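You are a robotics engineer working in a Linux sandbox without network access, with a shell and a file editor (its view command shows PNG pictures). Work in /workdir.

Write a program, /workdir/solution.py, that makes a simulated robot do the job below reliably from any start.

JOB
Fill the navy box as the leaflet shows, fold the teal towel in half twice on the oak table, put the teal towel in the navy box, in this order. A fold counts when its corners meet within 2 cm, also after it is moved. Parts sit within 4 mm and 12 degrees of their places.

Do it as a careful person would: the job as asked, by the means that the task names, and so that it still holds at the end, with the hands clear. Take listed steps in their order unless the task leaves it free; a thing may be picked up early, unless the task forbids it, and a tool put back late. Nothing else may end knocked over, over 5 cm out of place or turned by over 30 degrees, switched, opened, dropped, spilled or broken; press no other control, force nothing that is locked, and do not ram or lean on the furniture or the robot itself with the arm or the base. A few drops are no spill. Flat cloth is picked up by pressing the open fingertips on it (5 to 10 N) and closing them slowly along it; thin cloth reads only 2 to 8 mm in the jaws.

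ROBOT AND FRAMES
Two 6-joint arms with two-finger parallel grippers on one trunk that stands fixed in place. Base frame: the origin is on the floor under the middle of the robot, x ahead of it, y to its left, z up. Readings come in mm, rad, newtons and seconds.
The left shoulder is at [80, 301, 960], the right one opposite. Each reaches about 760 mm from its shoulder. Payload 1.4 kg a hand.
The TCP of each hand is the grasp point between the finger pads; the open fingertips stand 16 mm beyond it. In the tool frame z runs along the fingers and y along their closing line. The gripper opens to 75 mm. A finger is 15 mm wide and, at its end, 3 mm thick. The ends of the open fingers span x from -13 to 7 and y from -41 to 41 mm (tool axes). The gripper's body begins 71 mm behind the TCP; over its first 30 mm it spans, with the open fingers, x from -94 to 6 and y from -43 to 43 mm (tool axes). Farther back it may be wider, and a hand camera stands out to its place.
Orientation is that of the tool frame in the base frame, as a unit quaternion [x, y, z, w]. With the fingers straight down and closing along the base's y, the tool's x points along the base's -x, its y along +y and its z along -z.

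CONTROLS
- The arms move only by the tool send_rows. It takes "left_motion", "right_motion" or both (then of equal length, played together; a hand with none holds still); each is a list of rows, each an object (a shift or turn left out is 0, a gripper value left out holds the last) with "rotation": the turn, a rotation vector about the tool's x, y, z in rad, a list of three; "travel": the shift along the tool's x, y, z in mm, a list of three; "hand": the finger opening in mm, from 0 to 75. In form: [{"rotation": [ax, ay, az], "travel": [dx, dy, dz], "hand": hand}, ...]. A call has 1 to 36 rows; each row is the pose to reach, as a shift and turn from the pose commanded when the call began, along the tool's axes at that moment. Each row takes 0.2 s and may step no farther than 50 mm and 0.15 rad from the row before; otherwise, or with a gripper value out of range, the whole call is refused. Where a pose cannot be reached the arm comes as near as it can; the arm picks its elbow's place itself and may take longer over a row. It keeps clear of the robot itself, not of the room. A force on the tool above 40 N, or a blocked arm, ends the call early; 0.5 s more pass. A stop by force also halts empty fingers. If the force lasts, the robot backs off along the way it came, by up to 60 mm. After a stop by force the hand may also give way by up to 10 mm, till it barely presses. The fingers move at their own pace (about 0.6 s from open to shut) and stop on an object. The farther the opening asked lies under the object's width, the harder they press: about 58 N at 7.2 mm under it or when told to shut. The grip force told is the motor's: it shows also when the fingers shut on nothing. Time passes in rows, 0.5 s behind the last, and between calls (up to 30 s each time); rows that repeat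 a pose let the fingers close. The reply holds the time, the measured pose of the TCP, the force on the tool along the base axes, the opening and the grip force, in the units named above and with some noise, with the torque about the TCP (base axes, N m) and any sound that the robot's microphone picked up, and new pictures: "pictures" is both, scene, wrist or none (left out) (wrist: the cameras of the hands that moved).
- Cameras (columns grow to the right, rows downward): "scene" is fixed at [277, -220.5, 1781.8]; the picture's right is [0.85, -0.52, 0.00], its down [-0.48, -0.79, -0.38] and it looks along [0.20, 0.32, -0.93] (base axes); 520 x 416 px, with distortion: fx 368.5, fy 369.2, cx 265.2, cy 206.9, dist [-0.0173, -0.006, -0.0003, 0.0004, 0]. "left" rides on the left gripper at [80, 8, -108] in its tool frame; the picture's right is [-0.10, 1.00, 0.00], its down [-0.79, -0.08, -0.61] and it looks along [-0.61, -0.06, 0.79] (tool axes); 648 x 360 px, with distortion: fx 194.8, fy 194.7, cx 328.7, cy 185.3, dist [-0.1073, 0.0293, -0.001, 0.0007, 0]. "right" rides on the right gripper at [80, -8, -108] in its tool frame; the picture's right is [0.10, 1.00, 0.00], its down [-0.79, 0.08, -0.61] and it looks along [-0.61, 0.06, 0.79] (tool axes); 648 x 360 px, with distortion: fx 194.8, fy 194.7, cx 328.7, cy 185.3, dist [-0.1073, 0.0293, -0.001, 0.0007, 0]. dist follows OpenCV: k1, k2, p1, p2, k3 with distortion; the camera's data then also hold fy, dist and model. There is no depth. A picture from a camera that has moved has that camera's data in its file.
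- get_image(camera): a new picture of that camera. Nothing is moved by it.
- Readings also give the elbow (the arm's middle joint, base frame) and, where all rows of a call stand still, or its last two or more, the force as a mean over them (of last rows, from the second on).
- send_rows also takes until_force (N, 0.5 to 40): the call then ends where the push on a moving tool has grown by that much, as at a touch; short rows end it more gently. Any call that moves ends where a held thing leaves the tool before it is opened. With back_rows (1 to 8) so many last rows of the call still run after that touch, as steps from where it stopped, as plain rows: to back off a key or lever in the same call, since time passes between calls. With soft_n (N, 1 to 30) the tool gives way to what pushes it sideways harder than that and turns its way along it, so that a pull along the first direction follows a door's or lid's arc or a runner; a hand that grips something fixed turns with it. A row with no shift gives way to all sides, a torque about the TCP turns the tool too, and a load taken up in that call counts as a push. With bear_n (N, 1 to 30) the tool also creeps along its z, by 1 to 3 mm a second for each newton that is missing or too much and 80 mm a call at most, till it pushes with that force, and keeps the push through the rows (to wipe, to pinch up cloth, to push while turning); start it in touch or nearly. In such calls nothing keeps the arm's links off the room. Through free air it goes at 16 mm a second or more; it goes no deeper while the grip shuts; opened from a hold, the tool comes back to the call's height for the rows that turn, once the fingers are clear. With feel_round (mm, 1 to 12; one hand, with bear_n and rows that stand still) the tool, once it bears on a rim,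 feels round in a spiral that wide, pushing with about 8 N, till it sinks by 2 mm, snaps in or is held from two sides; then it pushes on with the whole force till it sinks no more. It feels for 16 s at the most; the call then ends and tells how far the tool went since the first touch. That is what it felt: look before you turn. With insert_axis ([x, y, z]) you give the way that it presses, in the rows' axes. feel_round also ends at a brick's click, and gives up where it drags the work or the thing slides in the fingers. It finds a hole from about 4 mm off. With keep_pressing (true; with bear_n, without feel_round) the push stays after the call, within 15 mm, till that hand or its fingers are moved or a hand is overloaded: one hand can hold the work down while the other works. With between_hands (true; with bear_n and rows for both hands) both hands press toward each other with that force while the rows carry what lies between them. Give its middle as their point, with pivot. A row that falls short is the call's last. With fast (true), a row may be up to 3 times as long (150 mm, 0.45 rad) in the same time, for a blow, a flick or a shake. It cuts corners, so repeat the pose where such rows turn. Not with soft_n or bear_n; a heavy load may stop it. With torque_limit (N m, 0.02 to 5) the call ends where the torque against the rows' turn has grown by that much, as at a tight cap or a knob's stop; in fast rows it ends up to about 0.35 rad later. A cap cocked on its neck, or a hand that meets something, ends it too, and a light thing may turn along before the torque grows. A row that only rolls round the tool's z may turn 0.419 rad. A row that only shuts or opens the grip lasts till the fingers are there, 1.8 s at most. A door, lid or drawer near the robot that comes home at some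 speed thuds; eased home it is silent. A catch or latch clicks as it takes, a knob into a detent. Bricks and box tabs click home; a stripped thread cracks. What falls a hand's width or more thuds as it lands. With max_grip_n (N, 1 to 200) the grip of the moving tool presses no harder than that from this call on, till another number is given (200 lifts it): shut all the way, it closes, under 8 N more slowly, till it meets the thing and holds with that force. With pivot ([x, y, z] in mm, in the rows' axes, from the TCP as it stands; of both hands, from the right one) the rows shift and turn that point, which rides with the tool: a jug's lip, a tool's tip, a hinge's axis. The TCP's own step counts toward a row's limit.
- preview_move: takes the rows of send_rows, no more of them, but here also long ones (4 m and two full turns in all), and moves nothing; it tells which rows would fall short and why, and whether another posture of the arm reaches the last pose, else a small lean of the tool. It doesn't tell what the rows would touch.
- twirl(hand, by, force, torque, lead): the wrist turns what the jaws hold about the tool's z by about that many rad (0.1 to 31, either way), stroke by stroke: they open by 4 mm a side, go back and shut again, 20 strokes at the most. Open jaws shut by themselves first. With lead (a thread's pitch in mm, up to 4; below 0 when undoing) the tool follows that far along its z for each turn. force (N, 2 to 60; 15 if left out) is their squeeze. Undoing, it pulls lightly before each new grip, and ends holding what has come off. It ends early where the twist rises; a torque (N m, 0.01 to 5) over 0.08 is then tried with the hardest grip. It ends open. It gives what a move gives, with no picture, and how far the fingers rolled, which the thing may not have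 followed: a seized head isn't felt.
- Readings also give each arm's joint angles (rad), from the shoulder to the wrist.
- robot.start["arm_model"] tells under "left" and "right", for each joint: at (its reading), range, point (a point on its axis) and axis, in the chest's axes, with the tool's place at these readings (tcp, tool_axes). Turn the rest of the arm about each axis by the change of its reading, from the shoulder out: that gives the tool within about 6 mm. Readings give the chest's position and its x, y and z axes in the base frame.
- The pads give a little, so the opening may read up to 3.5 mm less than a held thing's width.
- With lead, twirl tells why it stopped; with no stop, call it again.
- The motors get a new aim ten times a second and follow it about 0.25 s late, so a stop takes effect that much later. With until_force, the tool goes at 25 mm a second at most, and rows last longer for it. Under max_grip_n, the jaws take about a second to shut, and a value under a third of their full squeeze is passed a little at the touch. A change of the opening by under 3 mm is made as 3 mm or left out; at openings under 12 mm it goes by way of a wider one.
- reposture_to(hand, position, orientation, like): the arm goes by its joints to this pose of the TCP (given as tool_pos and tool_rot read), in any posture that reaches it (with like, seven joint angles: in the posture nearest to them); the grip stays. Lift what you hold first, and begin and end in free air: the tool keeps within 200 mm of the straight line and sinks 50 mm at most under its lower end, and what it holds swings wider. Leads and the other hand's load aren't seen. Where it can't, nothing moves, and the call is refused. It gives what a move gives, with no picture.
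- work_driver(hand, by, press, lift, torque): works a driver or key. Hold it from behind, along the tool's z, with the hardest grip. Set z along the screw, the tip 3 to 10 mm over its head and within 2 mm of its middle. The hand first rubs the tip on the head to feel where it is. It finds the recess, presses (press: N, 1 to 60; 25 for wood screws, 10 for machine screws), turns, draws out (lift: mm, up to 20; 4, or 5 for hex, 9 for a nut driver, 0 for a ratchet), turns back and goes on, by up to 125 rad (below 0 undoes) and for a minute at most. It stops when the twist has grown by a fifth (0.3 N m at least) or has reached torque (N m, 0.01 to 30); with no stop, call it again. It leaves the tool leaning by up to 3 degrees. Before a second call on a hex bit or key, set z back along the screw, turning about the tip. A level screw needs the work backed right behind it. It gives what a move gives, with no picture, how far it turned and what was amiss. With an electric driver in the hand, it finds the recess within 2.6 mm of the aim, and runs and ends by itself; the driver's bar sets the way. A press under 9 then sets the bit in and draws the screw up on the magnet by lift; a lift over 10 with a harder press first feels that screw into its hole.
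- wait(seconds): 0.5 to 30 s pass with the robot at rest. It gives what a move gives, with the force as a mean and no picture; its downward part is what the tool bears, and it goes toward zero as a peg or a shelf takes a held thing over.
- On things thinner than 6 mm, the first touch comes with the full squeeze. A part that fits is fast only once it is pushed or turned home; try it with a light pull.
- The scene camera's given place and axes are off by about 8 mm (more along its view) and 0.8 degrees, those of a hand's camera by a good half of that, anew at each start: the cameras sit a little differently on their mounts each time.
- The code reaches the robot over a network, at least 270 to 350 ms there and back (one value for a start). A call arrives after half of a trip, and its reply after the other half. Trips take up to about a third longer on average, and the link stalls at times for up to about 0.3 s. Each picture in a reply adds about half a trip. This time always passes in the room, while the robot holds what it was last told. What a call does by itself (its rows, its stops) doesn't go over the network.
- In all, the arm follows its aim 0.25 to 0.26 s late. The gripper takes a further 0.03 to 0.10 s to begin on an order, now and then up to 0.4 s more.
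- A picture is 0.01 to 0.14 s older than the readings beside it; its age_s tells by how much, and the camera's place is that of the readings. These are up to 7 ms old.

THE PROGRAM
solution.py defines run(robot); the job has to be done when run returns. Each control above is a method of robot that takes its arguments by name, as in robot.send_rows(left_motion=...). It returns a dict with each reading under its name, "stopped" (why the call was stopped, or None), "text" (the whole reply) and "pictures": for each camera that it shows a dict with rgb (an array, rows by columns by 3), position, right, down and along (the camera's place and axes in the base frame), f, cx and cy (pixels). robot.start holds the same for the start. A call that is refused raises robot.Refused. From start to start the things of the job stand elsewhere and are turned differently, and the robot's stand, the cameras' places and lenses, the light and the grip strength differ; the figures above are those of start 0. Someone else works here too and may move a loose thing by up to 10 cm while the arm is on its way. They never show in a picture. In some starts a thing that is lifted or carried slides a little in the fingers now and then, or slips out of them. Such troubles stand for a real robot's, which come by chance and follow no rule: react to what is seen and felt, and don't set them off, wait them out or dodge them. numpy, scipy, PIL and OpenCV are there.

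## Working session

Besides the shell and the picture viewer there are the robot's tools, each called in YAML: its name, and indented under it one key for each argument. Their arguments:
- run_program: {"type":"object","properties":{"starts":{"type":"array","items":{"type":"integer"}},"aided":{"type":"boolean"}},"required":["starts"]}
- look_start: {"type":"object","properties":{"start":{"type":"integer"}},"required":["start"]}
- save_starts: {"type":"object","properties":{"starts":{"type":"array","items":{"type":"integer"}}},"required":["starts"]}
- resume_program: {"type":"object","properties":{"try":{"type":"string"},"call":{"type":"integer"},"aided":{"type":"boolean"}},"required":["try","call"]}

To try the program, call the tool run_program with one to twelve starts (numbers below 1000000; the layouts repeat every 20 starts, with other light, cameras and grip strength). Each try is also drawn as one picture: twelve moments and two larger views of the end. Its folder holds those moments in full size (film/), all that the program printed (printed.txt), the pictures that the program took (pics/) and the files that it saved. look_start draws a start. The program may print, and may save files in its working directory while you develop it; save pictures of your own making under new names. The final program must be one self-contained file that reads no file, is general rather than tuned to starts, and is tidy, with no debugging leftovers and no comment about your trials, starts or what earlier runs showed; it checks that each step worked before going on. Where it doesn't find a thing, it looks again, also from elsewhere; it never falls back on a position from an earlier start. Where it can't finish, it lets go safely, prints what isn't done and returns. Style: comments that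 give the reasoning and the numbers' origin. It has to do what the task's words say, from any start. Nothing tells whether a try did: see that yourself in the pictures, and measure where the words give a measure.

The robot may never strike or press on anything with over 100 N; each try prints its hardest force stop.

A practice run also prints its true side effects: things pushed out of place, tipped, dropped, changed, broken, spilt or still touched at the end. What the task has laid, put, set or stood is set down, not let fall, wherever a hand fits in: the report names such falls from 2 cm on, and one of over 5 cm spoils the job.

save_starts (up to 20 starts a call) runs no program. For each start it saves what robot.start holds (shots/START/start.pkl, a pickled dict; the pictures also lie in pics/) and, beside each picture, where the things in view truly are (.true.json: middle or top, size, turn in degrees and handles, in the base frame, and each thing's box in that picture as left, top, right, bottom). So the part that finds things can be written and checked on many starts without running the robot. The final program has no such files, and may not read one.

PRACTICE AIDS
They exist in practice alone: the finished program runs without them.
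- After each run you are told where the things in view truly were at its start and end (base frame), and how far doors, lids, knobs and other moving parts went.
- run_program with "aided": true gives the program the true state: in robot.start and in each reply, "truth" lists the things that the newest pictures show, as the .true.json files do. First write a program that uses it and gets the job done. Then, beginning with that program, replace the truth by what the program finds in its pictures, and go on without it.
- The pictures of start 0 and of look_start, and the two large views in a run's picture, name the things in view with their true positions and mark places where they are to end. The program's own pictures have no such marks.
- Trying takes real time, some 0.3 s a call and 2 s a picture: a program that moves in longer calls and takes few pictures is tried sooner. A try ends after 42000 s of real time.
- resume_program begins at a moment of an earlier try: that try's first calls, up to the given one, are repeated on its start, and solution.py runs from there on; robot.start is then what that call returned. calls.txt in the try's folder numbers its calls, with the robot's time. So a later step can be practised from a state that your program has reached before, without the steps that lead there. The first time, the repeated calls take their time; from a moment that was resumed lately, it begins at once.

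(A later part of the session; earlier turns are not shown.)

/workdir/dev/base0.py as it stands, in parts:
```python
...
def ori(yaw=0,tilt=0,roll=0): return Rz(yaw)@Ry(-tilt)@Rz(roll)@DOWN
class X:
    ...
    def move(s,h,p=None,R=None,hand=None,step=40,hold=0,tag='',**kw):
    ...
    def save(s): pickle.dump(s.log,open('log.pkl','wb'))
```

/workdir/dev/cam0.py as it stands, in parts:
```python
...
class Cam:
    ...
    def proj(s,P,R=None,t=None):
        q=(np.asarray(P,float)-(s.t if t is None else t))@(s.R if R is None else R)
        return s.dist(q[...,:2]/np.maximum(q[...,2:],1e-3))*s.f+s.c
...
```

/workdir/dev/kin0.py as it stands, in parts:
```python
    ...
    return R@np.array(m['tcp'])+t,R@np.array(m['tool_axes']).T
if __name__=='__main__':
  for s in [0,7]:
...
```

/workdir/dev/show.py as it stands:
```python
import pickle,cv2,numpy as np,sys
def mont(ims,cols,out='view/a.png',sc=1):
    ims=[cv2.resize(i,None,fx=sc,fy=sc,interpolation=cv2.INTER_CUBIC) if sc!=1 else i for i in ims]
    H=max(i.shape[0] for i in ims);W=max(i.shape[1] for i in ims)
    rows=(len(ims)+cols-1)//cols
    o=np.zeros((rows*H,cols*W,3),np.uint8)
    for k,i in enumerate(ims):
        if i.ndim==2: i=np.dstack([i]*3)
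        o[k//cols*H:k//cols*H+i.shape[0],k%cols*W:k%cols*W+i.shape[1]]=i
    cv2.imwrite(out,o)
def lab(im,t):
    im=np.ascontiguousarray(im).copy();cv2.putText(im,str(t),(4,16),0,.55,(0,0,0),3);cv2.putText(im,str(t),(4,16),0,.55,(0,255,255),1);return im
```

View /workdir/view/a.png

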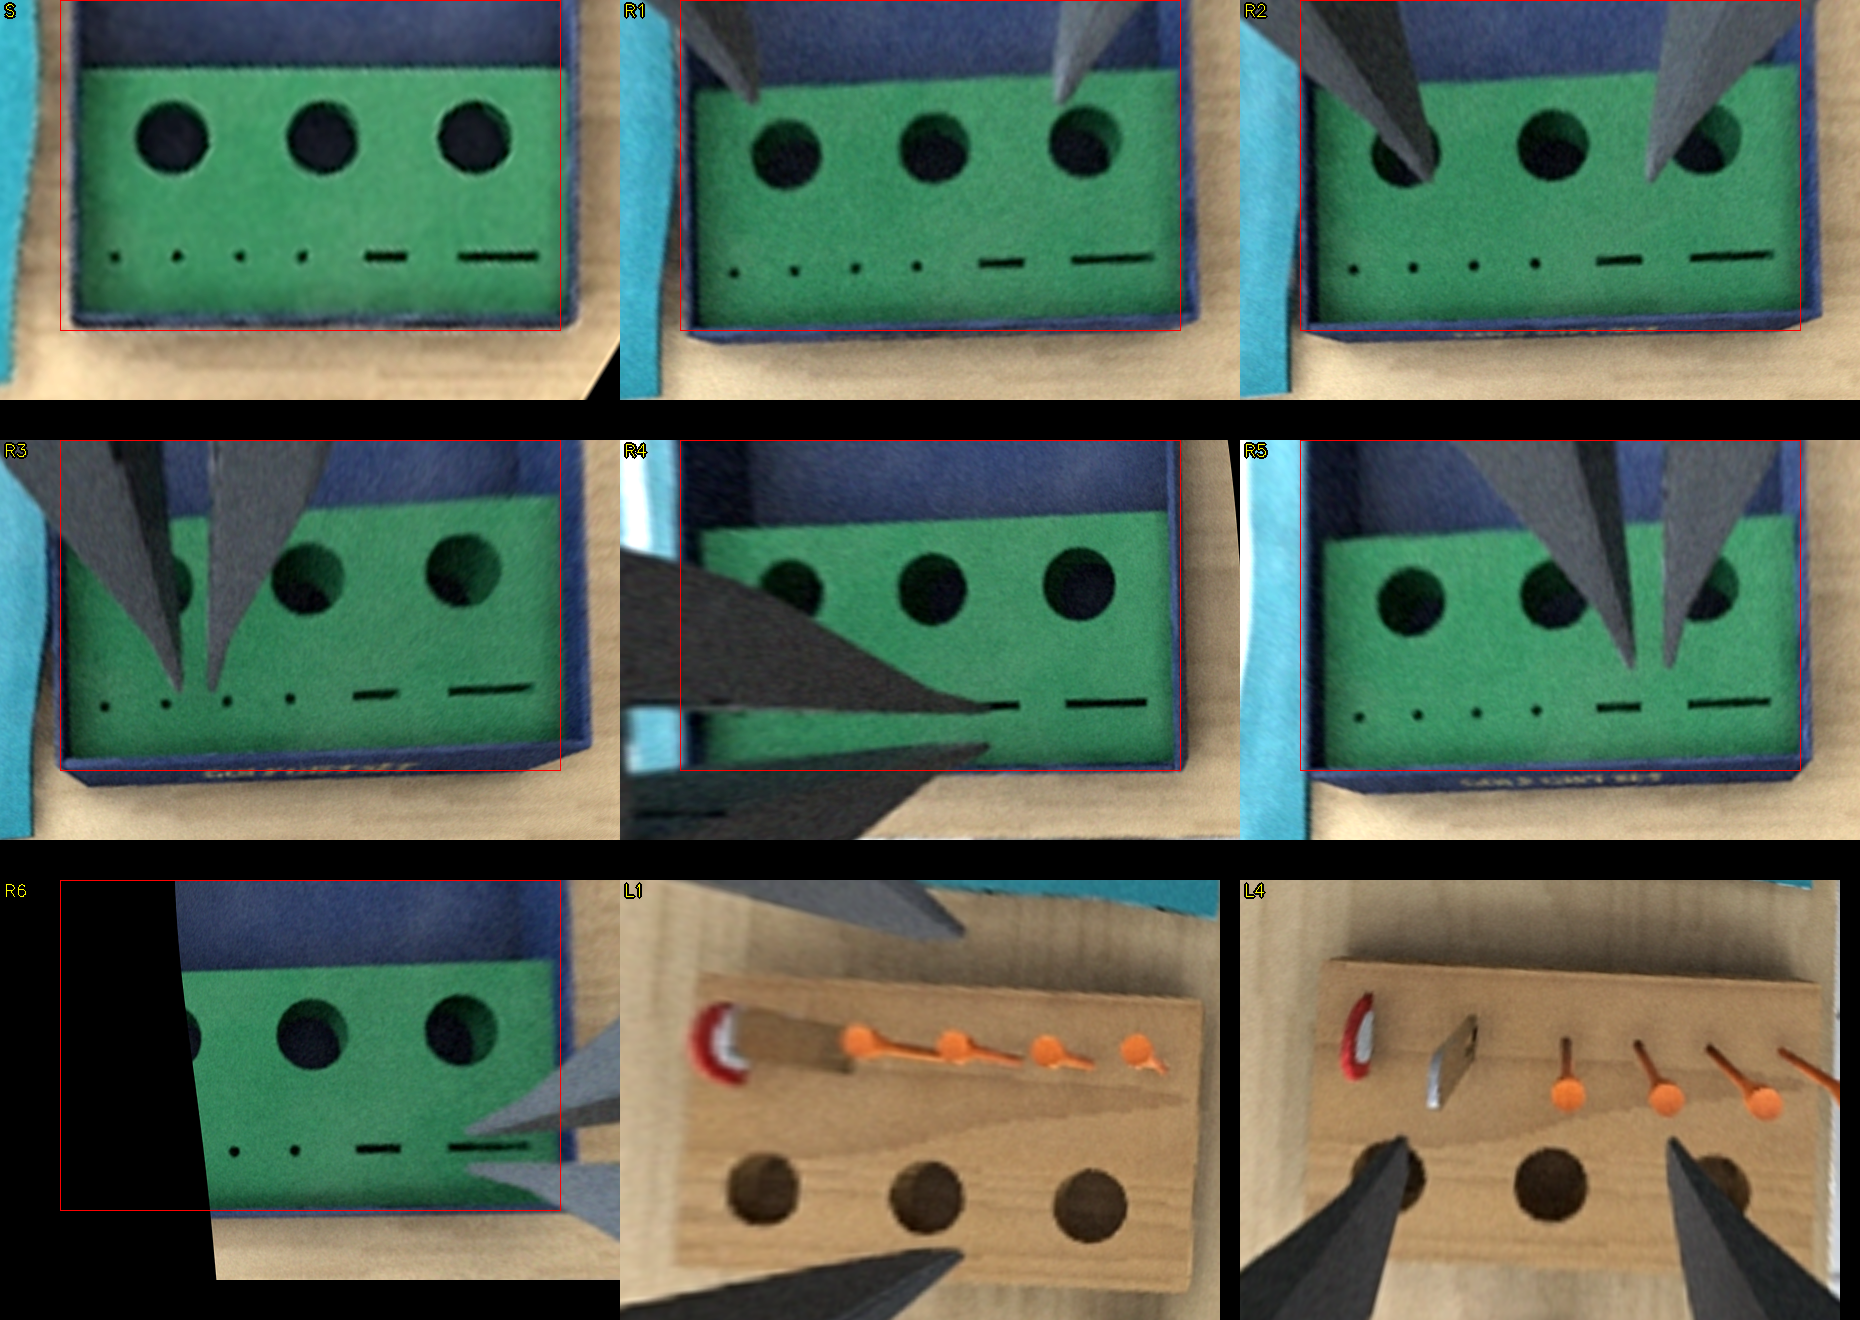

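```bash
cd /workdir; cat dev/base0.py - > solution.py <<'E'
def run(robot):
    x=X(robot)
    T={t['name']:t for t in robot.start['truth'] if 'centre' in t}
    x.move('right',[300,-300,950],ori(),tag='r0',hand=75)
    x.move('left',[300,300,950],ori(),tag='l0',pictures='scene')
    T.update({t['name']:t for t in x.last['truth'] if 'centre' in t})
    b=np.array(T['navy box']['centre']);k=np.array(T['wooden stock block']['centre'])
    x.log.append(('start',None,robot.start))
    rng=np.random.default_rng(1)
    # right arm over the box
    for d,o in [((-80,0,140),(0,0,0)),((-80,0,70),(0,0,0)),((-100,90,90),(0,0,0)),((-100,-90,90),(0,0,0)),((-100,-90,90),(0,0,-45)),((-110,-40,90),(0,0,-90)),
        ((-110,30,120),(-90,20,0)),((-110,0,90),(0,0,0)),((-110,30,90),(0,0,45)),((-110,30,90),(0,0,90)),((-110,30,120),(90,25,0)),((-60,0,110),(0,25,0)),((0,0,140),(0,40,0)),((-200,0,140),(0,-10,0)),((-200,200,200),(30,0,0)),((-140,330,200),(60,20,0))]:
        x.move('right',b+d,ori(*o),tag='R',hold=2,pictures='wrist',hand=float(rng.choice([0,75,40])))
    x.move('right',[300,-400,950],ori(),tag='r0')
    for d,o in [((-60,0,160),(0,0,0)),((-60,0,110),(0,0,0)),((-60,70,110),(0,0,-45)),((-20,-20,110),(0,0,-90)),((-20,-30,130),(-90,25,0)),((-40,-50,110),(0,0,0)),((0,30,110),(0,0,90)),((0,30,130),(90,25,0)),((30,0,130),(0,25,0)),((110,0,150),(0,45,0)),((-150,0,150),(0,0,0)),((-130,-200,200),(-30,0,0))]:
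        x.move('left',k+d,ori(*o),tag='L',hold=2,pictures='wrist',hand=float(rng.choice([0,75,40])))
    for d,o in [((-160,300,190),(-45,20,0)),((-130,200,150),(-55,40,0)),((-130,110,120),(-55,50,0))]:
        x.move('left',b+d,ori(*o),tag='LB',hold=2,pictures='wrist',hand=75)
    x.save()
E
```

```text
(no output)
```

run_program:
  starts: [3,8,12]
  aided: true

```text
start 3: the program ran to its end; ended at 88 s after 34 calls; force stops 0; side effects: none; picture: runs/003_start3/film.png
truly, at the start (base frame, mm): white gift ball middle [634.0, 341.0, 761.0], turned -126.0 degrees; yellow gift ball middle [635.0, 433.0, 761.0], turned 81.0 degrees; pink gift ball middle [538.0, 486.0, 761.0], turned 173.0 degrees; orange golf tee middle [349.0, 337.0, 781.0], turned -92.0 degrees; orange golf tee middle [384.0, 337.0, 781.0], turned -92.0 degrees; orange golf tee middle [420.0, 335.0, 781.0], turned -92.0 degrees; orange golf tee middle [456.0, 334.0, 781.0], turned -92.0 degrees; silver pitch repairer middle [504.0, 331.0, 782.0], turned -92.0 degrees; red ball marker middle [554.0, 329.0, 766.0], turned -92.0 degrees; teal towel middle [476.0, 81.0, 743.0], its own corners [[322.0, 271.0, 743.0], [342.0, -109.0, 743.0], [620.0, -105.0, 743.0], [601.0, 275.0, 745.0]], 100% lying open; oak table top [640.0, 50.0, 740.0], turned -90.0 degrees; navy box top [561.0, -285.0, 746.0], turned -90.0 degrees; wooden stock block middle [457.0, 370.0, 751.0], turned -92.0 degrees; navy box middle [500.0, -285.0, 757.0], turned -90.0 degrees
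truly, at the end (base frame, mm): white gift ball middle [634.0, 341.0, 761.0], turned -126.0 degrees; yellow gift ball middle [635.0, 433.0, 761.0], turned 81.0 degrees; pink gift ball middle [538.0, 486.0, 761.0], turned 173.0 degrees; orange golf tee middle [349.0, 337.0, 781.0], turned -92.0 degrees; orange golf tee middle [384.0, 337.0, 781.0], turned -92.0 degrees; orange golf tee middle [420.0, 335.0, 781.0], turned -92.0 degrees; orange golf tee middle [456.0, 334.0, 781.0], turned -92.0 degrees; silver pitch repairer middle [504.0, 331.0, 782.0], turned -92.0 degrees; red ball marker middle [554.0, 329.0, 766.0], turned -92.0 degrees; teal towel middle [476.0, 81.0, 743.0], its own corners [[322.0, 271.0, 743.0], [342.0, -109.0, 743.0], [620.0, -105.0, 743.0], [601.0, 275.0, 745.0]], 100% lying open; oak table top [640.0, 50.0, 740.0], turned -90.0 degrees; navy box top [561.0, -285.0, 746.0], turned -90.0 degrees; navy box middle [500.0, -285.0, 757.0], turned -90.0 degrees
w 0.0 None
R right t 29.8 cmd [ 390. -255.  847.] err [-0.8 -0.6 -2. ] [ 0.08  0.4  -0.4 ] F [0.3, -0.5, -0.4] w 0.0 None
R right t 31.9 cmd [ 390. -255.  877.] err [-0.8 -0.4 -3.4] [-0.5   0.32  0.07] F [-0.8, 0.4, 0.2] w 40.2 None
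R right t 35.9 cmd [ 440. -285.  867.] err [-0.8 -0.6 -0.1] [0.22 0.18 0.05] F [-0.6, -0.1, -0.5] w 74.9 None
R right t 37.8 cmd [ 500. -285.  897.] err [-0.9 -0.8 -2. ] [ 0.15  0.38 -0.07] F [-0.5, -0.2, -0.5] w 0.0 None
R right t 40.6 cmd [ 300. -285.  897.] err [ 2.9 -0.2  1.5] [-0.11 -0.6   0.01] F [0.1, -0.3, 0.4] w 40.2 None
R right t 43.2 cmd [300. -85. 957.] err [-0.5  0.   0.8] [ 0.36 -0.02 -0.09] F [-1.8, -1.1, 0.2] w 0.0 None
R right t 45.5 cmd [360.  45. 957.] err [ 0.  -2.6 -0.2] [-0.12  0.16 -0.45] F [-0.9, 0.0, -0.5] w 74.9 None
r0 right t 48.9 cmd [ 300. -400.  950.] err [-0.9  2.1 -0.9] [ 0.   -0.34  0.  ] F [-2.3, 0.6, -1.1] w 74.9 None
L left t 51.0 cmd [397. 370. 911.] err [-0.9 -1.3  1.5] [ 0.11 -0.34 -0.11] F [-1.5, 0.3, -0.4] w 74.9 None
L left t 52.7 cmd [397. 370. 861.] err [-0.3  0.1  4.4] [ 0.11 -0.46 -0.11] F [0.7, -0.9, -0.6] w 74.9 None
L left t 55.4 cmd [397. 440. 861.] err [ 0.4 -0.5 -1.3] [0.04 0.11 0.08] F [0.6, 0.5, -0.2] w 0.0 None
L left t 58.2 cmd [437. 350. 861.] err [-1.2  2.   0.1] [-0.    0.32  0.73] F [-0.7, 0.2, -0.7] w 0.0 None
L left t 60.4 cmd [437. 340. 881.] err [-0.7 -0.4  0.5] [ 0.41 -0.1  -0.06] F [-0.7, -1.1, 0.2] w 40.2 None
L left t 64.3 cmd [417. 320. 861.] err [-0.2  0.4  0.7] [-0.34 -0.34 -0.23] F [-0.8, 0.2, 0.7] w 40.2 None
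L left t 68.3 cmd [457. 400. 861.] err [-0.8 -0.2  0.8] [-0.   -0.16 -0.49] F [-1.2, -0.4, 0.4] w 40.2 None
L left t 70.4 cmd [457. 400. 881.] err [-0.2  0.8 -2. ] [-0.17  0.33 -0.01] F [0.6, 0.6, -0.5] w 74.9 None
L left t 74.4 cmd [487. 370. 881.] err [-0.8 -0.4  2. ] [ 0.29 -0.07  0.3 ] F [-1.5, 0.0, 0.2] w 40.2 None
L left t 76.3 cmd [567. 370. 901.] err [0.5 2.4 4.4] [ 0.27 -0.18  0.24] F [0.4, 0.3, 0.4] w 0.0 None
L left t 79.1 cmd [307. 370. 901.] err [ 1.  -1.9 -0.5] [-0.11  0.11  0.11] F [-0.1, -0.3, 0.2] w 74.9 None
L left t 81.6 cmd [327. 170. 951.] err [-1.1  1.9  0.9] [-0.28 -0.16 -0.02] F [-1.7, 0.1, -0.7] w 40.2 None
LB left t 83.8 cmd [340.  15. 947.] err [-1.1  3.5  1.1] [0.08 0.41 0.1 ] F [-0.5, -0.2, -0.2] w 74.9 None
LB left t 85.8 cmd [370. -85. 907.] err [2.5 1.  3.5] [-0.14 -0.3   0.67] F [1.2, -0.1, 0.9] w 74.9 None
LB left t 87.8 cmd [ 370. -175.  877.] err [-1.3  0.9 -1.2] [ 0.21 -0.   -0.11] F [0.2, 0.9, -0.2] w 74.9 None

start 8: the program ran to its end; ended at 90 s after 34 calls; force stops 0; side effects: none; picture: runs/003_start8/film.png
truly, at the start (base frame, mm): white gift ball middle [649.0, 503.0, 761.0], turned -113.0 degrees; yellow gift ball middle [612.0, 366.0, 761.0], turned -71.0 degrees; pink gift ball middle [415.0, 590.0, 761.0], turned 15.0 degrees; orange golf tee middle [315.0, 342.0, 781.0], turned -90.0 degrees; orange golf tee middle [350.0, 342.0, 781.0], turned -90.0 degrees; orange golf tee middle [386.0, 342.0, 781.0], turned -90.0 degrees; orange golf tee middle [422.0, 342.0, 781.0], turned -90.0 degrees; silver pitch repairer middle [470.0, 341.0, 782.0], turned -90.0 degrees; red ball marker middle [520.0, 341.0, 766.0], turned -90.0 degrees; teal towel middle [506.0, 89.0, 743.0], its own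 corners [[352.0, 279.0, 743.0], [372.0, -101.0, 743.0], [651.0, -96.0, 743.0], [630.0, 284.0, 745.0]], 100% lying open; oak table top [590.0, 50.0, 740.0], turned -90.0 degrees; navy box top [511.0, -285.0, 746.0], turned -90.0 degrees; wooden stock block middle [421.0, 379.0, 751.0], turned -90.0 degrees; navy box middle [450.0, -285.0, 757.0], turned -90.0 degrees
truly, at the end (base frame, mm): white gift ball middle [649.0, 503.0, 761.0], turned -113.0 degrees; yellow gift ball middle [612.0, 366.0, 761.0], turned -71.0 degrees; pink gift ball middle [415.0, 590.0, 761.0], turned 15.0 degrees; orange golf tee middle [315.0, 342.0, 781.0], turned -90.0 degrees; orange golf tee middle [350.0, 342.0, 781.0], turned -90.0 degrees; orange golf tee middle [386.0, 342.0, 781.0], turned -90.0 degrees; orange golf tee middle [422.0, 342.0, 781.0], turned -90.0 degrees; silver pitch repairer middle [470.0, 341.0, 782.0], turned -90.0 degrees; red ball marker middle [520.0, 341.0, 766.0], turned -90.0 degrees; teal towel middle [506.0, 89.0, 743.0], its own corners [[352.0, 279.0, 743.0], [372.0, -101.0, 743.0], [651.0, -96.0, 743.0], [630.0, 284.0, 745.0]], 100% lying open; oak table top [590.0, 50.0, 740.0], turned -90.0 degrees; navy box top [511.0, -285.0, 746.0], turned -90.0 degrees; navy box middle [450.0, -285.0, 757.0], turned -90.0 degrees
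.5, 0.5] w 0.0 None
R right t 29.5 cmd [ 340. -255.  847.] err [ 0.3 -0.4 -0.2] [ 0.    0.32 -0.65] F [0.8, 0.4, 0.0] w 0.0 None
R right t 31.9 cmd [ 340. -255.  877.] err [-0.8  0.5 -1.7] [-0.35  0.12  0.19] F [0.4, 0.0, -0.8] w 40.0 None
R right t 35.9 cmd [ 390. -285.  867.] err [-2.9 -0.3  0.1] [0.04 0.04 0.36] F [-0.2, 0.3, 0.7] w 74.9 None
R right t 38.0 cmd [ 450. -285.  897.] err [-2.1  0.5 -2.2] [0.11 0.48 0.04] F [0.1, -0.5, -0.3] w 0.0 None
R right t 41.0 cmd [ 250. -285.  897.] err [ 2.1 -0.4  0.4] [-0.22 -0.71  0.13] F [0.6, 0.3, 0.5] w 40.0 None
R right t 43.7 cmd [250. -85. 957.] err [ 0.1 -0.1 -0.1] [ 0.67 -0.29  0.27] F [-1.5, -0.3, -0.2] w 0.0 None
R right t 46.1 cmd [310.  45. 957.] err [-1.  -3.5  1. ] [-0.37 -0.22 -0.79] F [-1.1, -1.2, 0.4] w 74.9 None
r0 right t 49.6 cmd [ 300. -400.  950.] err [ 0.   1.8 -0.8] [ 0.23 -0.46  0.  ] F [-2.2, 0.4, -1.2] w 74.9 None
L left t 51.4 cmd [361. 379. 911.] err [-1.4 -1.3 -0.7] [0.11 0.   0.  ] F [-2.4, -0.9, -0.3] w 74.9 None
L left t 53.3 cmd [361. 379. 861.] err [ 0.4 -0.3  2.2] [ 0.23 -0.34  0.  ] F [0.2, -0.8, 0.4] w 74.9 None
L left t 56.2 cmd [361. 449. 861.] err [ 0.  -1.2 -0.8] [0.24 0.27 0.18] F [1.2, -0.8, -0.2] w 0.0 None
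L left t 59.0 cmd [401. 359. 861.] err [-0.9  1.2 -1.5] [-0.24  0.24  0.16] F [-0.2, 0.8, -0.3] w 0.0 None
L left t 61.3 cmd [401. 349. 881.] err [-1.3 -0.4  0. ] [ 0.41 -0.29 -0.18] F [-0.5, -0.3, -0.3] w 40.0 None
L left t 65.3 cmd [381. 329. 861.] err [0.2 0.  0.4] [-0.11 -0.34 -0.46] F [-0.4, 0.1, 0.7] w 40.0 None
L left t 69.5 cmd [421. 409. 861.] err [-0.5 -1.2  1.2] [ 0.24 -0.08 -0.49] F [-0.8, -0.8, -1.0] w 40.0 None
L left t 71.7 cmd [421. 409. 881.] err [-0.5  0.  -1.3] [-0.5   0.23 -0.28] F [0.9, 0.2, 0.9] w 74.9 None
L left t 75.8 cmd [451. 379. 881.] err [-0.4 -0.5  1.5] [ 0.31 -0.29  0.19] F [0.6, 0.3, 0.2] w 40.0 None
L left t 77.8 cmd [531. 379. 901.] err [-1.3  1.5  2.7] [0.36 0.08 0.03] F [0.2, -0.5, 0.5] w 0.0 None
L left t 80.7 cmd [271. 379. 901.] err [ 2.8 -2.  -1.3] [-0.46 -0.46  0.23] F [1.3, 0.5, 0.3] w 74.9 None
L left t 83.4 cmd [291. 179. 951.] err [ 0.2  0.2 -0.6] [-0.42 -0.24 -0.13] F [-0.1, 0.2, -0.4] w 40.0 None
LB left t 85.9 cmd [290.  15. 947.] err [-1.9  2.4  0. ] [ 0.24  0.44 -0.03] F [-0.1, 0.6, -0.8] w 74.9 None
LB left t 87.9 cmd [320. -85. 907.] err [ 1.7 -0.2  3.9] [-0.24 -0.25  0.64] F [0.2, 0.5, 0.6] w 74.9 None
LB left t 90.0 cmd [ 320. -175.  877.] err [-0.4  2.  -0.4] [ 0.52  0.13 -0.02] F [-1.8, 3.5, -1.4] w 74.9 None

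start 12: the program ran to its end; ended at 88 s after 34 calls; force stops 0; side effects: none; picture: runs/003_start12/film.png
truly, at the start (base frame, mm): white gift ball middle [381.0, 582.0, 761.0], turned -11.0 degrees; yellow gift ball middle [665.0, 368.0, 761.0], turned -10.0 degrees; pink gift ball middle [597.0, 580.0, 761.0], turned -14.0 degrees; orange golf tee middle [309.0, 384.0, 781.0], turned -95.0 degrees; orange golf tee middle [345.0, 382.0, 781.0], turned -95.0 degrees; orange golf tee middle [381.0, 379.0, 781.0], turned -95.0 degrees; orange golf tee middle [416.0, 376.0, 781.0], turned -95.0 degrees; silver pitch repairer middle [464.0, 371.0, 782.0], turned -95.0 degrees; red ball marker middle [514.0, 367.0, 766.0], turned -95.0 degrees; teal towel middle [470.0, 98.0, 743.0], its own corners [[326.0, 296.0, 743.0], [327.0, -85.0, 743.0], [605.0, -95.0, 743.0], [604.0, 286.0, 745.0]], 100% lying open; oak table top [590.0, 100.0, 740.0], turned -90.0 degrees; navy box top [511.0, -235.0, 746.0], turned -90.0 degrees; wooden stock block middle [418.0, 413.0, 751.0], turned -95.0 degrees; navy box middle [450.0, -235.0, 757.0], turned -90.0 degrees
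truly, at the end (base frame, mm): white gift ball middle [381.0, 582.0, 761.0], turned -11.0 degrees; yellow gift ball middle [665.0, 368.0, 761.0], turned -10.0 degrees; pink gift ball middle [597.0, 580.0, 761.0], turned -14.0 degrees; orange golf tee middle [309.0, 384.0, 781.0], turned -95.0 degrees; orange golf tee middle [345.0, 382.0, 781.0], turned -95.0 degrees; orange golf tee middle [381.0, 379.0, 781.0], turned -95.0 degrees; orange golf tee middle [416.0, 376.0, 781.0], turned -95.0 degrees; silver pitch repairer middle [464.0, 371.0, 782.0], turned -95.0 degrees; red ball marker middle [514.0, 367.0, 766.0], turned -95.0 degrees; teal towel middle [470.0, 98.0, 743.0], its own corners [[326.0, 296.0, 743.0], [327.0, -85.0, 743.0], [605.0, -95.0, 743.0], [604.0, 286.0, 745.0]], 100% lying open; oak table top [590.0, 100.0, 740.0], turned -90.0 degrees; navy box top [511.0, -235.0, 746.0], turned -90.0 degrees; navy box middle [450.0, -235.0, 757.0], turned -90.0 degrees
 None
R right t 29.7 cmd [ 340. -205.  847.] err [ 0.  -0.7 -0.9] [-0.08  0.08 -0.32] F [0.6, 0.7, -0.2] w 0.0 None
R right t 31.8 cmd [ 340. -205.  877.] err [ 0.5  0.  -0.1] [-0.5   0.23 -0.28] F [0.8, -0.4, -0.5] w 39.9 None
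R right t 35.8 cmd [ 390. -235.  867.] err [-1.  -0.3 -0.5] [ 0.29 -0.07  0.3 ] F [-1.3, -0.6, -0.7] w 74.9 None
R right t 37.8 cmd [ 450. -235.  897.] err [-5.3  0.3 -4.1] [-0.04  1.1   0.11] F [-0.8, -0.5, 0.1] w 0.0 None
R right t 40.5 cmd [ 250. -235.  897.] err [ 2.3 -0.8  3.3] [-0.09 -0.71  0.24] F [0.6, -0.2, -0.3] w 39.9 None
R right t 43.1 cmd [250. -35. 957.] err [-1.3  1.   0. ] [ 0.36 -0.02 -0.2 ] F [-1.0, -1.4, -0.8] w 0.0 None
R right t 45.5 cmd [310.  95. 957.] err [ 0.4 -2.8  1.7] [-0.2  -0.15 -0.51] F [-0.7, -1.8, -1.3] w 74.9 None
r0 right t 49.1 cmd [ 300. -400.  950.] err [-1.6  1.2 -1.5] [ 0.11 -0.34 -0.23] F [-2.7, 1.9, -1.0] w 74.9 None
L left t 51.1 cmd [358. 413. 911.] err [ 0.  -1.5  0.8] [ 0.11 -0.11  0.11] F [-1.7, 0.0, -0.3] w 74.9 None
L left t 52.9 cmd [358. 413. 861.] err [ 1.1 -0.8  3. ] [ 0.23 -0.46  0.11] F [0.6, -0.9, 0.2] w 74.9 None
L left t 55.7 cmd [358. 483. 861.] err [ 0.5 -0.1  0.9] [ 0.06 -0.15  0.08] F [-0.6, -0.5, 0.1] w 0.0 None
L left t 58.4 cmd [398. 393. 861.] err [-0.2  2.9 -1.7] [-0.    0.16  0.65] F [0.6, 0.7, 0.7] w 0.0 None
L left t 60.6 cmd [398. 383. 881.] err [-0.8 -0.2  0.9] [ 0.58  0.08 -0.02] F [0.0, -0.6, -0.4] w 39.9 None
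L left t 64.5 cmd [378. 363. 861.] err [ 0.1  0.1 -0.3] [-0.34 -0.46 -0.11] F [0.1, 0.1, 0.0] w 39.9 None
L left t 68.5 cmd [418. 443. 861.] err [ 0.5 -0.7  1.4] [ 0.08 -0.24 -0.16] F [-0.1, -1.1, -0.6] w 39.9 None
L left t 70.7 cmd [418. 443. 881.] err [ 0.3  0.2 -2. ] [-0.68  0.33 -0.01] F [0.2, 0.7, 0.9] w 74.9 None
L left t 74.7 cmd [448. 413. 881.] err [-0.6 -0.2  0.5] [ 0.24 -0.29  0.52] F [-0.5, -0.6, 0.5] w 39.9 None
L left t 76.6 cmd [528. 413. 901.] err [0.5 1.7 3.3] [ 0.19 -0.18  0.45] F [0.0, 1.0, -0.7] w 0.0 None
L left t 79.4 cmd [268. 413. 901.] err [0.6 0.2 0.8] [-0.11 -0.46  0.  ] F [1.0, -0.9, 0.1] w 74.9 None
L left t 81.9 cmd [288. 213. 951.] err [ 0.6  1.1 -0.5] [-0.03 -0.11  0.09] F [-0.9, 1.5, -0.8] w 39.9 None
LB left t 84.1 cmd [290.  65. 947.] err [0.2 1.1 0.8] [ 0.2   0.34 -0.02] F [-0.5, -0.1, 0.0] w 74.9 None
LB left t 86.0 cmd [320. -35. 907.] err [ 2.7 -1.   2.9] [-0.22 -0.31  0.49] F [1.2, 0.0, 0.6] w 74.9 None
LB left t 88.0 cmd [ 320. -125.  877.] err [ 0.6  2.3 -0.9] [ 0.26  0.09 -0.13] F [-0.1, 0.7, -0.5] w 74.9 None
```

```bash
cd /workdir; cat > dev/fit0.py <<'E'
import sys;sys.path.insert(0,'dev')
from show import *;from cam0 import *
from scipy.optimize import least_squares
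np.set_printoptions(precision=2,suppress=True,linewidth=170)
def rv(v): return Rot.from_rotvec(v).as_matrix()
def lg(R): return Rot.from_matrix(R).as_rotvec()
def circ(x,y,r,n):
    a=np.arange(n)*2*np.pi/n;N=np.c_[np.cos(a),np.sin(a)];return np.c_[N*r+[x,y],N]
def seg(p,q,n,N):
    s=(np.arange(n)+.5)[:,None]/n;return np.c_[np.array(p)*(1-s)+np.array(q)*s,np.tile(N,(n,1))]
def slot(x,y,w,l):
    n=int(l/4)
    return np.vstack([seg((x-w/2,y-l/2+2),(x-w/2,y+l/2-2),n,(-1,0)),seg((x+w/2,y-l/2+2),(x+w/2,y+l/2-2),n,(1,0)),seg((x-1,y-l/2),(x+1,y-l/2),2,(0,-1)),seg((x-1,y+l/2),(x+1,y+l/2),2,(0,1))])
G0=dict(bx=-72,by=75,br=17.6,rx=-131,t0=104,t1=73,t2=42,t3=11,tr=2.8,sy=-30,sl=23,sw=5,my=-87,ml=41,mw=5,z=764,fe=-37)
def boxmodel(g):
    E=[circ(g['bx'],k*g['by'],g['br'],24) for k in (-1,0,1)]+[circ(g['rx'],g['t%d'%k],g['tr'],8) for k in range(4)]
    E+=[slot(g['rx'],g['sy'],g['sw'],g['sl']),slot(g['rx'],g['my'],g['mw'],g['ml']),seg((g['fe'],-110),(g['fe'],110),20,(-1,0))]
    E=np.vstack(E);return np.c_[E[:,:2],np.full(len(E),g['z'])],np.c_[E[:,2:],np.zeros(len(E))]
K0=dict(hy=37,hx=82,hr=17.6,z=762)
def blockmodel(g):
    E=np.vstack([circ(k*g['hx'],g['hy'],g['hr'],32) for k in (-1,0,1)])
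    return np.c_[E[:,:2],np.full(len(E),g['z'])],np.c_[E[:,2:],np.zeros(len(E))]
def samp(im,uv):
    uv=uv.astype(np.float32);return cv2.remap(im,uv[...,0],uv[...,1],cv2.INTER_LINEAR,borderMode=cv2.BORDER_CONSTANT)
def isgreen(c): return (c[...,1]>1.35*c[...,0])&(c[...,1]>1.15*c[...,2])&(c[...,1]>25)
def iswood(c): return (c[...,0]>1.1*c[...,1])&(c[...,1]>1.15*c[...,2])&(c[...,0]<1.6*c[...,1])&(c[...,1]>50)
def edges(c,P,N,w,ok):
    im=cv2.GaussianBlur(c.rgb.astype(np.float32),(0,0),.6)
    s=np.arange(-w-1.5,w+1.51,.25)
    col=samp(im,c.proj(P[:,None]+N[:,None]*s[None,:,None]))
    g=col[...,1];d=g[:,8:]-g[:,:-8];s2=s[4:-4]
    k=d.argmax(1);i=np.arange(len(P))
    kk=np.clip(k,1,d.shape[1]-2);a,b,e=d[i,kk-1],d[i,kk],d[i,kk+1]
    off=np.clip(.5*(a-e)/np.minimum(a-2*b+e,-1e-6),-1,1)
    o=col[i,np.minimum(k+10,len(s)-1)]
    good=(k==kk)&ok(o)&(b>.12*o[:,1])&(col[i,k].sum(1)>0)
    uv=c.proj(P+N*(s2[kk]+off*.25)[:,None])
    T=np.cross(N,[0,0,1.]);tt=c.proj(P+T*.5)-c.proj(P-T*.5);n=np.c_[tt[:,1],-tt[:,0]];n/=np.linalg.norm(n,axis=1)[:,None]+1e-9
    return uv,n,good
def place(P,N,o):
    R=rv([0,0,o[2]]);return P@R.T+[o[0],o[1],0],N@R.T
def fit(c,P,N,ok,extra=None):
    R0,t0=c.R.copy(),c.t.copy()
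    ctr=P.mean(0)
    # coarse
    im=cv2.GaussianBlur(c.rgb.astype(np.float32),(0,0),1.)
    best=(-1,)
    g=np.arange(-24,25,2.);D=np.stack(np.meshgrid(g,g,indexing='ij'),-1).reshape(-1,2);D=np.c_[D,np.zeros(len(D))]
    for a in np.radians(np.arange(-8,9,2)):
        R=rv([0,0,a]);Q=(P-ctr)@R.T+ctr;M=N@R.T
        o=samp(im,c.proj(Q+M*2.5+D[:,None]));i=samp(im,c.proj(Q-M*2.5+D[:,None]))
        sc=(np.clip(1-i[...,1]/(o[...,1]+1),0,.4)*ok(o)).sum(1)
        if sc.max()>best[0]: best=(sc.max(),R,D[sc.argmax()])
    _,R,d=best;c.R=R.T@c.R;c.t=R.T@(c.t-ctr-d)+ctr
    for w in (5,3,2,2):
        uv,n,good=edges(c,P,N,w,ok)
        def res(x):
            R=rv(x[:3])@c.R;t=c.t+x[3:]
            r=((c.proj(P[good],R,t)-uv[good])*n[good]).sum(1)/.3
            o=[r,lg(R@R0.T)/.06,(t-t0)/15]
            if extra is not None and len(extra[0]): o.append(((c.proj(extra[0],R,t)-extra[1])/.15).ravel())
            return np.concatenate(o)
        s=least_squares(res,np.zeros(6),loss='soft_l1' if w>2 else 'cauchy',x_scale=[.01]*3+[1]*3)
        c.R=rv(s.x[:3])@c.R;c.t=c.t+s.x[3:]
    r=s.fun[:good.sum()]*.3
    c.cov=np.linalg.inv(s.jac.T@s.jac)
    return uv,n,good,r
if __name__=='__main__':
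    V=[]
    for run in ['003_start3','003_start8','003_start12']:
        L=pickle.load(open(f'runs/{run}/log.pkl','rb'))
        T={t['name']:t for t in L[1][2]['truth'] if 'centre' in t};b=T['navy box']['centre']
        for tag,_,r in L:
            if tag not in('R','LB'): continue
            c=Cam(list(r['pictures'].values())[0]);R0,t0=c.R,c.t
            o=(b[0],b[1],0);P,N=place(*boxmodel(G0),o)
            uv,n,good,e=fit(c,P,N,isgreen)
            if good.sum()>80 and np.median(abs(e))<.3: V.append((c,o,uv,n,good,R0,t0))
            if run=='003_start3': print(tag,good.sum(),round(np.median(abs(e)),2),np.degrees(lg(c.R@R0.T)),c.t-t0)
    keys=[k for k in G0 if k not in ('fe',)]
    def res(x):
        g=dict(G0);g.update({k:G0[k]+x[i] for i,k in enumerate(keys)});o=[]
        M=boxmodel(g)
        if len(M[0])!=len(V[0][2]): raise
        for j,(c,ob,uv,n,good,R0,t0) in enumerate(V):
            y=x[len(keys)+6*j:][:6];P,N=place(*M,ob);R=rv(y[:3]*.01)@c.R;t=c.t+y[3:]
            o+=[((c.proj(P[good],R,t)-uv[good])*n[good]).sum(1)/.3,(t-t0)/5]
        return np.concatenate(o)
    s=least_squares(res,np.zeros(len(keys)+6*len(V)),loss='soft_l1',max_nfev=15)
    print(len(V),{k:round(G0[k]+s.x[i],2) for i,k in enumerate(keys)},np.median(abs(s.fun))*.3)
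E
time python3 dev/fit0.py
```

```text
R 162 0.23 [-1.93  2.57 -1.36] [4.19 3.93 2.42]
R 160 0.4 [-1.89  2.88 -1.45] [4.65 2.91 3.09]
R 160 0.29 [-2.46  1.7  -1.05] [ 3.69  0.39 -1.03]
R 160 0.3 [-0.94  2.93 -1.24] [4.38 5.82 3.76]
R 146 0.37 [-1.36  2.72 -1.35] [ 4.37 10.77  0.57]
R 129 0.35 [-0.76  2.24 -1.07] [ 3.86  5.14 -5.36]
R 152 0.27 [-2.12  1.29 -0.88] [ 3.45  1.37 -8.03]
R 156 0.28 [-1.59  2.71 -0.95] [4.99 3.34 2.26]
R 146 0.3 [-1.64  2.84 -0.93] [ 5.76 -2.61  3.62]
R 136 0.33 [-2.71  3.69 -0.98] [10.46 -1.63  2.85]
R 108 0.28 [-2.    4.27 -0.44] [ 6.79 -0.56 -0.49]
R 151 0.34 [-0.88  3.19 -1.49] [ 2.22  1.76 -1.29]
R 20 0.09 [ 0.38  1.26 -1.05] [-6.19 -1.34 -4.03]
R 93 0.17 [-2.38  2.88 -1.2 ] [7.08 6.05 7.04]
R 158 0.16 [-3.36  0.27 -1.11] [ 2.81 -2.79 -2.07]
R 0 nan [-0. -0.  0.] [ 0. -0.  0.]
LB 35 0.21 [ 0.25 -0.53  2.36] [-9.74  3.67 -6.9 ]
LB 105 0.18 [0.59 0.59 2.14] [-6.98  6.11 -5.32]
LB 110 0.18 [0.53 0.64 1.49] [-4.37  7.   -9.7 ]
17 {'bx': np.float64(-70.99), 'by': np.float64(74.64), 'br': np.float64(17.84), 'rx': np.float64(-129.65), 't0': np.float64(102.57), 't1': np.float64(71.71), 't2': np.float64(40.91), 't3': np.float64(10.08), 'tr': np.float64(2.39), 'sy': np.float64(-31.73), 'sl': np.float64(22.3), 'sw': np.float64(4.39), 'my': np.float64(-86.33), 'ml': np.float64(40.26), 'mw': np.float64(4.15), 'z': np.float64(765.52)} 0.16716565268978306
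numpy/_core/fromnumeric.py:3860: RuntimeWarning: Mean of empty slice.
  return _methods._mean(a, axis=axis, dtype=dtype,
numpy/_core/_methods.py:144: RuntimeWarning: invalid value encountered in scalar divide
  ret = ret.dtype.type(ret / rcount)

real	0m10.182s
user	0m10.474s
sys	0m1.409s
```

```bash
cd /workdir; sed -i 's/^G0=.*/G0=dict(bx=-71,by=75,br=18,rx=-130,t0=103,t1=72,t2=41,t3=10,tr=2.5,sy=-32,sl=22.5,sw=4.5,my=-87,ml=40.5,mw=4.5,z=766,fe=-37)/' dev/fit0.py; cat > dev/fit1.py <<'E'
from fit0 import *
import warnings;warnings.simplefilter('ignore')
def fk(q,h):
    q=[q[0]*(-1 if h=='left' else 1),q[1],q[3],q[4],(q[5]-np.pi/2)*(1 if h=='left' else -1),q[6]*(1 if h=='left' else -1)]
    return q
def FK(a,h,full=False):
    # a: yaw, shoulder, elbow, wrist pitch, wrist yaw, roll
    R=rv([0,0,a[0]]);p=np.array([60,300 if h=='left' else -300,960.]);J=[(p,R[:,2])]
    p=p+R@[20,0,0];J.append((p,R[:,1]));R=R@rv([0,a[1],0])
    p=p+R@[0,0,264];J.append((p,R[:,1]));R=R@rv([0,a[2]-np.pi/2,0])
    p=p+R@[245,0,60];J.append((p,R[:,1]));R=R@rv([0,a[3]-np.pi/2,0])
    p=p+R@[0,0,-74];J.append((p,R[:,0]));R=R@rv([a[4],0,0])
    J.append((p,R[:,2]));R=R@rv([0,0,a[5]])
    p=p+R@[-44,0,-166.3];R=R@np.diag([-1.,1,-1])
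    return (p,R,J) if full else (p,R)
def collect(run):
    L=pickle.load(open(f'runs/{run}/log.pkl','rb'))
    T={t['name']:t for t in L[1][2]['truth'] if 'centre' in t};b=T['navy box']['centre'];k=T['wooden stock block']
    out=[]
    for tag,_,r in L:
        if tag not in('R','LB','L'): continue
        h='right' if tag=='R' else 'left'
        c=Cam(r['pictures'][h]);R0,t0=c.R,c.t
        if tag=='L':
            o=(k['centre'][0],k['centre'][1],np.radians(k['yaw']+90));P,N=place(*blockmodel(K0),o);ok=iswood
        else: P,N=place(*boxmodel(G0),(b[0],b[1],0));ok=isgreen
        uv,n,good,e=fit(c,P,N,ok)
        q=fk(r[h+'_joint angles'],h);p,R=FK(q,h)
        tp=np.array(r[h+'_tool_pos']);tR=Rot.from_quat(r[h+'_tool_rot']).as_matrix()
        D=c.R@R0.T;tcp=c.t+D@(tp-t0)
        if good.sum()>45 and np.median(abs(e))<.4:
            out.append(dict(h=h,tag=tag,q=q,tp=tp,tR=tR,R0=R0,t0=t0,c=c,P=P[good],uv=uv[good],n=n[good],w=r[h+'_gripper_width']))
            if run=='003_start8': print(tag,good.sum(),round(np.median(abs(e)),2),'rot',np.degrees(lg(D)),'tcp',tcp-tp,'fk',p-tp,np.degrees(lg(R@tR.T)),'q',np.degrees(q).round())
    return out
if __name__=='__main__':
    A={run:collect(run) for run in ['003_start3','003_start8','003_start12']}
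    pickle.dump(A,open('dev/A.pkl','wb'))
E
cd /workdir; PYTHONPATH=dev python3 dev/fit1.py
```

```text
Traceback (most recent call last):
  File "/workdir/dev/fit1.py", line 1, in <module>
    from fit0 import *
  File "/workdir/dev/fit0.py", line 2, in <module>
    from show import *;from cam0 import *
    ^^^^^^^^^^^^^^^^^^
  File "/workdir/dev/show.py", line 1, in <module>
    import pickle,cv2,numpy as np,sys
ModuleNotFoundError: No module named 'cv2'
```

```bash
cd /workdir; python3 dev/fit1.py
```

```text
R 161 0.16 rot [-0.31  4.79 -4.18] tcp [ 3.48 -4.43  7.24] fk [-0.07  0.09 -0.04] [-0.05  0.07  0.11] q [  2.  20. 100.  60.  -0.  -2.]
R 159 0.16 rot [-0.2   5.17 -4.09] tcp [ 3.74 -5.01  7.43] fk [-0.1  -0.19 -0.23] [-0.03  0.02 -0.  ] q [  2.  26. 108.  45.  -0.  -3.]
R 160 0.14 rot [-1.7   5.16 -3.99] tcp [  5.23 -11.11   6.41] fk [ 0.22 -0.12 -0.25] [-0.04 -0.01 -0.  ] q [ 17.  24. 108.  48.   0. -17.]
R 159 0.12 rot [ 1.14  4.83 -3.9 ] tcp [5.29 3.24 7.23] fk [-0.33  0.11  0.05] [-0.05  0.07  0.06] q [-12.  21. 110.  48.  -0.  12.]
R 146 0.16 rot [ 1.58  5.14 -3.92] tcp [5.81 4.69 7.45] fk [-0.01  0.08  0.1 ] [-0.01  0.08  0.09] q [-18.  22. 110.  48.  -0. -27.]
R 133 0.18 rot [ 1.6   5.48 -4.09] tcp [4.44 0.27 5.1 ] fk [ 0.33 -0.02  0.11] [-0.11 -0.08  0.1 ] q [-14.  12. 123.  45.  -0. -76.]
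R 151 0.15 rot [-0.99  3.74 -3.95] tcp [ 2.39 -7.21  2.99] fk [-0.24 -0.2  -0.47] [-0.07  0.1  -0.08] q [  12.    8.  119.   57.  -19. -103.]
R 156 0.15 rot [-0.39  4.99 -3.9 ] tcp [ 4.27 -3.31  7.02] fk [-0.02 -0.16 -0.33] [ 0.07 -0.04  0.06] q [  3.  18. 115.  47.  -0.  -3.]
R 142 0.17 rot [-1.37  5.05 -4.12] tcp [ 4.09 -8.34  6.13] fk [ 0.19 -0.17  0.06] [-0.08 -0.13 -0.11] q [ 14.  18. 115.  47.  -0.  31.]
R 133 0.16 rot [-1.37  5.17 -4.02] tcp [  2.96 -10.48   4.02] fk [-0.55 -0.03 -0.52] [-0.03  0.11 -0.09] q [ 17.  13. 122.  45.   0.  72.]
R 106 0.16 rot [-0.41  6.83 -3.57] tcp [ 2.28 -6.24  2.93] fk [0.4  0.15 0.14] [ 0.01 -0.08 -0.04] q [  3.   6. 122.  51.  25.  87.]
R 162 0.17 rot [ 1.31  5.41 -3.68] tcp [-0.75 -5.3  -2.23] fk [ 0.05  0.24 -0.06] [ 0.03  0.04 -0.05] q [  3.   5. 127.  23.  -1.  -2.]
R 86 0.14 rot [-1.29  4.95 -4.1 ] tcp [ 7.65 -2.83  9.74] fk [-0.37 -0.01 -0.05] [-0.04  0.13  0.04] q [  3.   5. 121.  63.   0.  -3.]
R 59 0.19 rot [3.47 6.45 1.38] tcp [ 3.57 11.43 40.36] fk [-0.11  0.07 -0.04] [-0.04 -0.01 -0.07] q [ 46.  12.  96.  71.   0. -16.]
L 94 0.3 rot [-0.9  -3.34 -1.1 ] tcp [-13.32   9.26   5.31] fk [-0.14  0.11 -0.27] [ 0.02 -0.01  0.11] q [ 13.  19.  98.  63.   0. -13.]
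L 92 0.24 rot [-2.   -3.11 -1.01] tcp [-10.62  10.34   5.36] fk [-0.13 -0.03 -0.26] [-0.04  0.06  0.  ] q [ 13.  23. 105.  52.   0. -13.]
L 93 0.27 rot [ 4.22 -2.49 -0.48] tcp [-8.69 -2.79 10.01] fk [-0.11 -0.26 -0.22] [-0.06  0.12  0.01] q [ 19.  23. 105.  52.   0. -64.]
L 91 0.35 rot [ 8.39 -0.61 -0.93] tcp [ -1.59 -10.02   3.65] fk [-0.06 -0.15 -0.11] [ 0.02 -0.06 -0.06] q [  3.  21. 108.  51.  -0. -93.]
L 52 0.21 rot [-10.11  -1.52  -0.92] tcp [-1.09 35.87 18.05] fk [0.13 0.45 0.  ] [-0.03  0.03  0.07] q [  13.   21.  101.   63.  -24. -104.]
L 80 0.22 rot [-3.57 -4.29 -1.86] tcp [-14.63  15.8   10.37] fk [-0.43 -0.08  0.23] [-0.07 -0.05  0.06] q [  5.  25. 101.  53.  -0.  -5.]
L 96 0.32 rot [-8.6  -1.   -1.09] tcp [-9.23 17.46 12.28] fk [-0.44  0.32 -0.07] [-0.02  0.02 -0.02] q [23. 30. 93. 56.  0. 67.]
L 95 0.36 rot [-6.2   0.05 -0.59] tcp [-8.58 10.68 11.42] fk [-0.01 -0.12  0.08] [-0.01  0.02  0.08] q [12. 23. 99. 52. 24. 76.]
L 63 0.25 rot [ 0.49 -4.19 -1.26] tcp [-14.11   7.47   0.72] fk [-0.22  0.25 -0.29] [ 0.02 -0.03  0.03] q [ 12.  18. 107.  30.  -5. -11.]
L 93 0.23 rot [ 0.43 -2.42 -1.19] tcp [-9.82  5.    3.57] fk [-0.31  0.1  -0.13] [ 0.05  0.06 -0.  ] q [ 17.   2. 121.  57.  -1. -17.]
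L 95 0.25 rot [-3.44 -3.09 -2.12] tcp [-15.82  22.87  16.98] fk [ 0.02 -0.46 -0.06] [-0.   -0.09  0.05] q [-28.   7. 104.  69.  -0.  -2.]
LB 84 0.18 rot [ 0.46 -1.95 -0.98] tcp [-0.33  3.89  1.08] fk [ 0.1  -0.04 -0.18] [0.08 0.02 0.1 ] q [-51.  12.  99.  50.   2.   6.]
LB 133 0.18 rot [ 1.22 -1.06 -0.71] tcp [2.09 9.78 3.64] fk [-0.17  0.18  0.12] [ 0.05  0.05 -0.1 ] q [-56.  19. 105.  16.   1.   1.]
LB 142 0.14 rot [ 1.44 -1.85 -0.58] tcp [-0.08  9.84 -0.06] fk [-0.02 -0.2   0.4 ] [-0.06 -0.04 -0.05] q [-63.  33.  98.  -0.   6.   5.]
```

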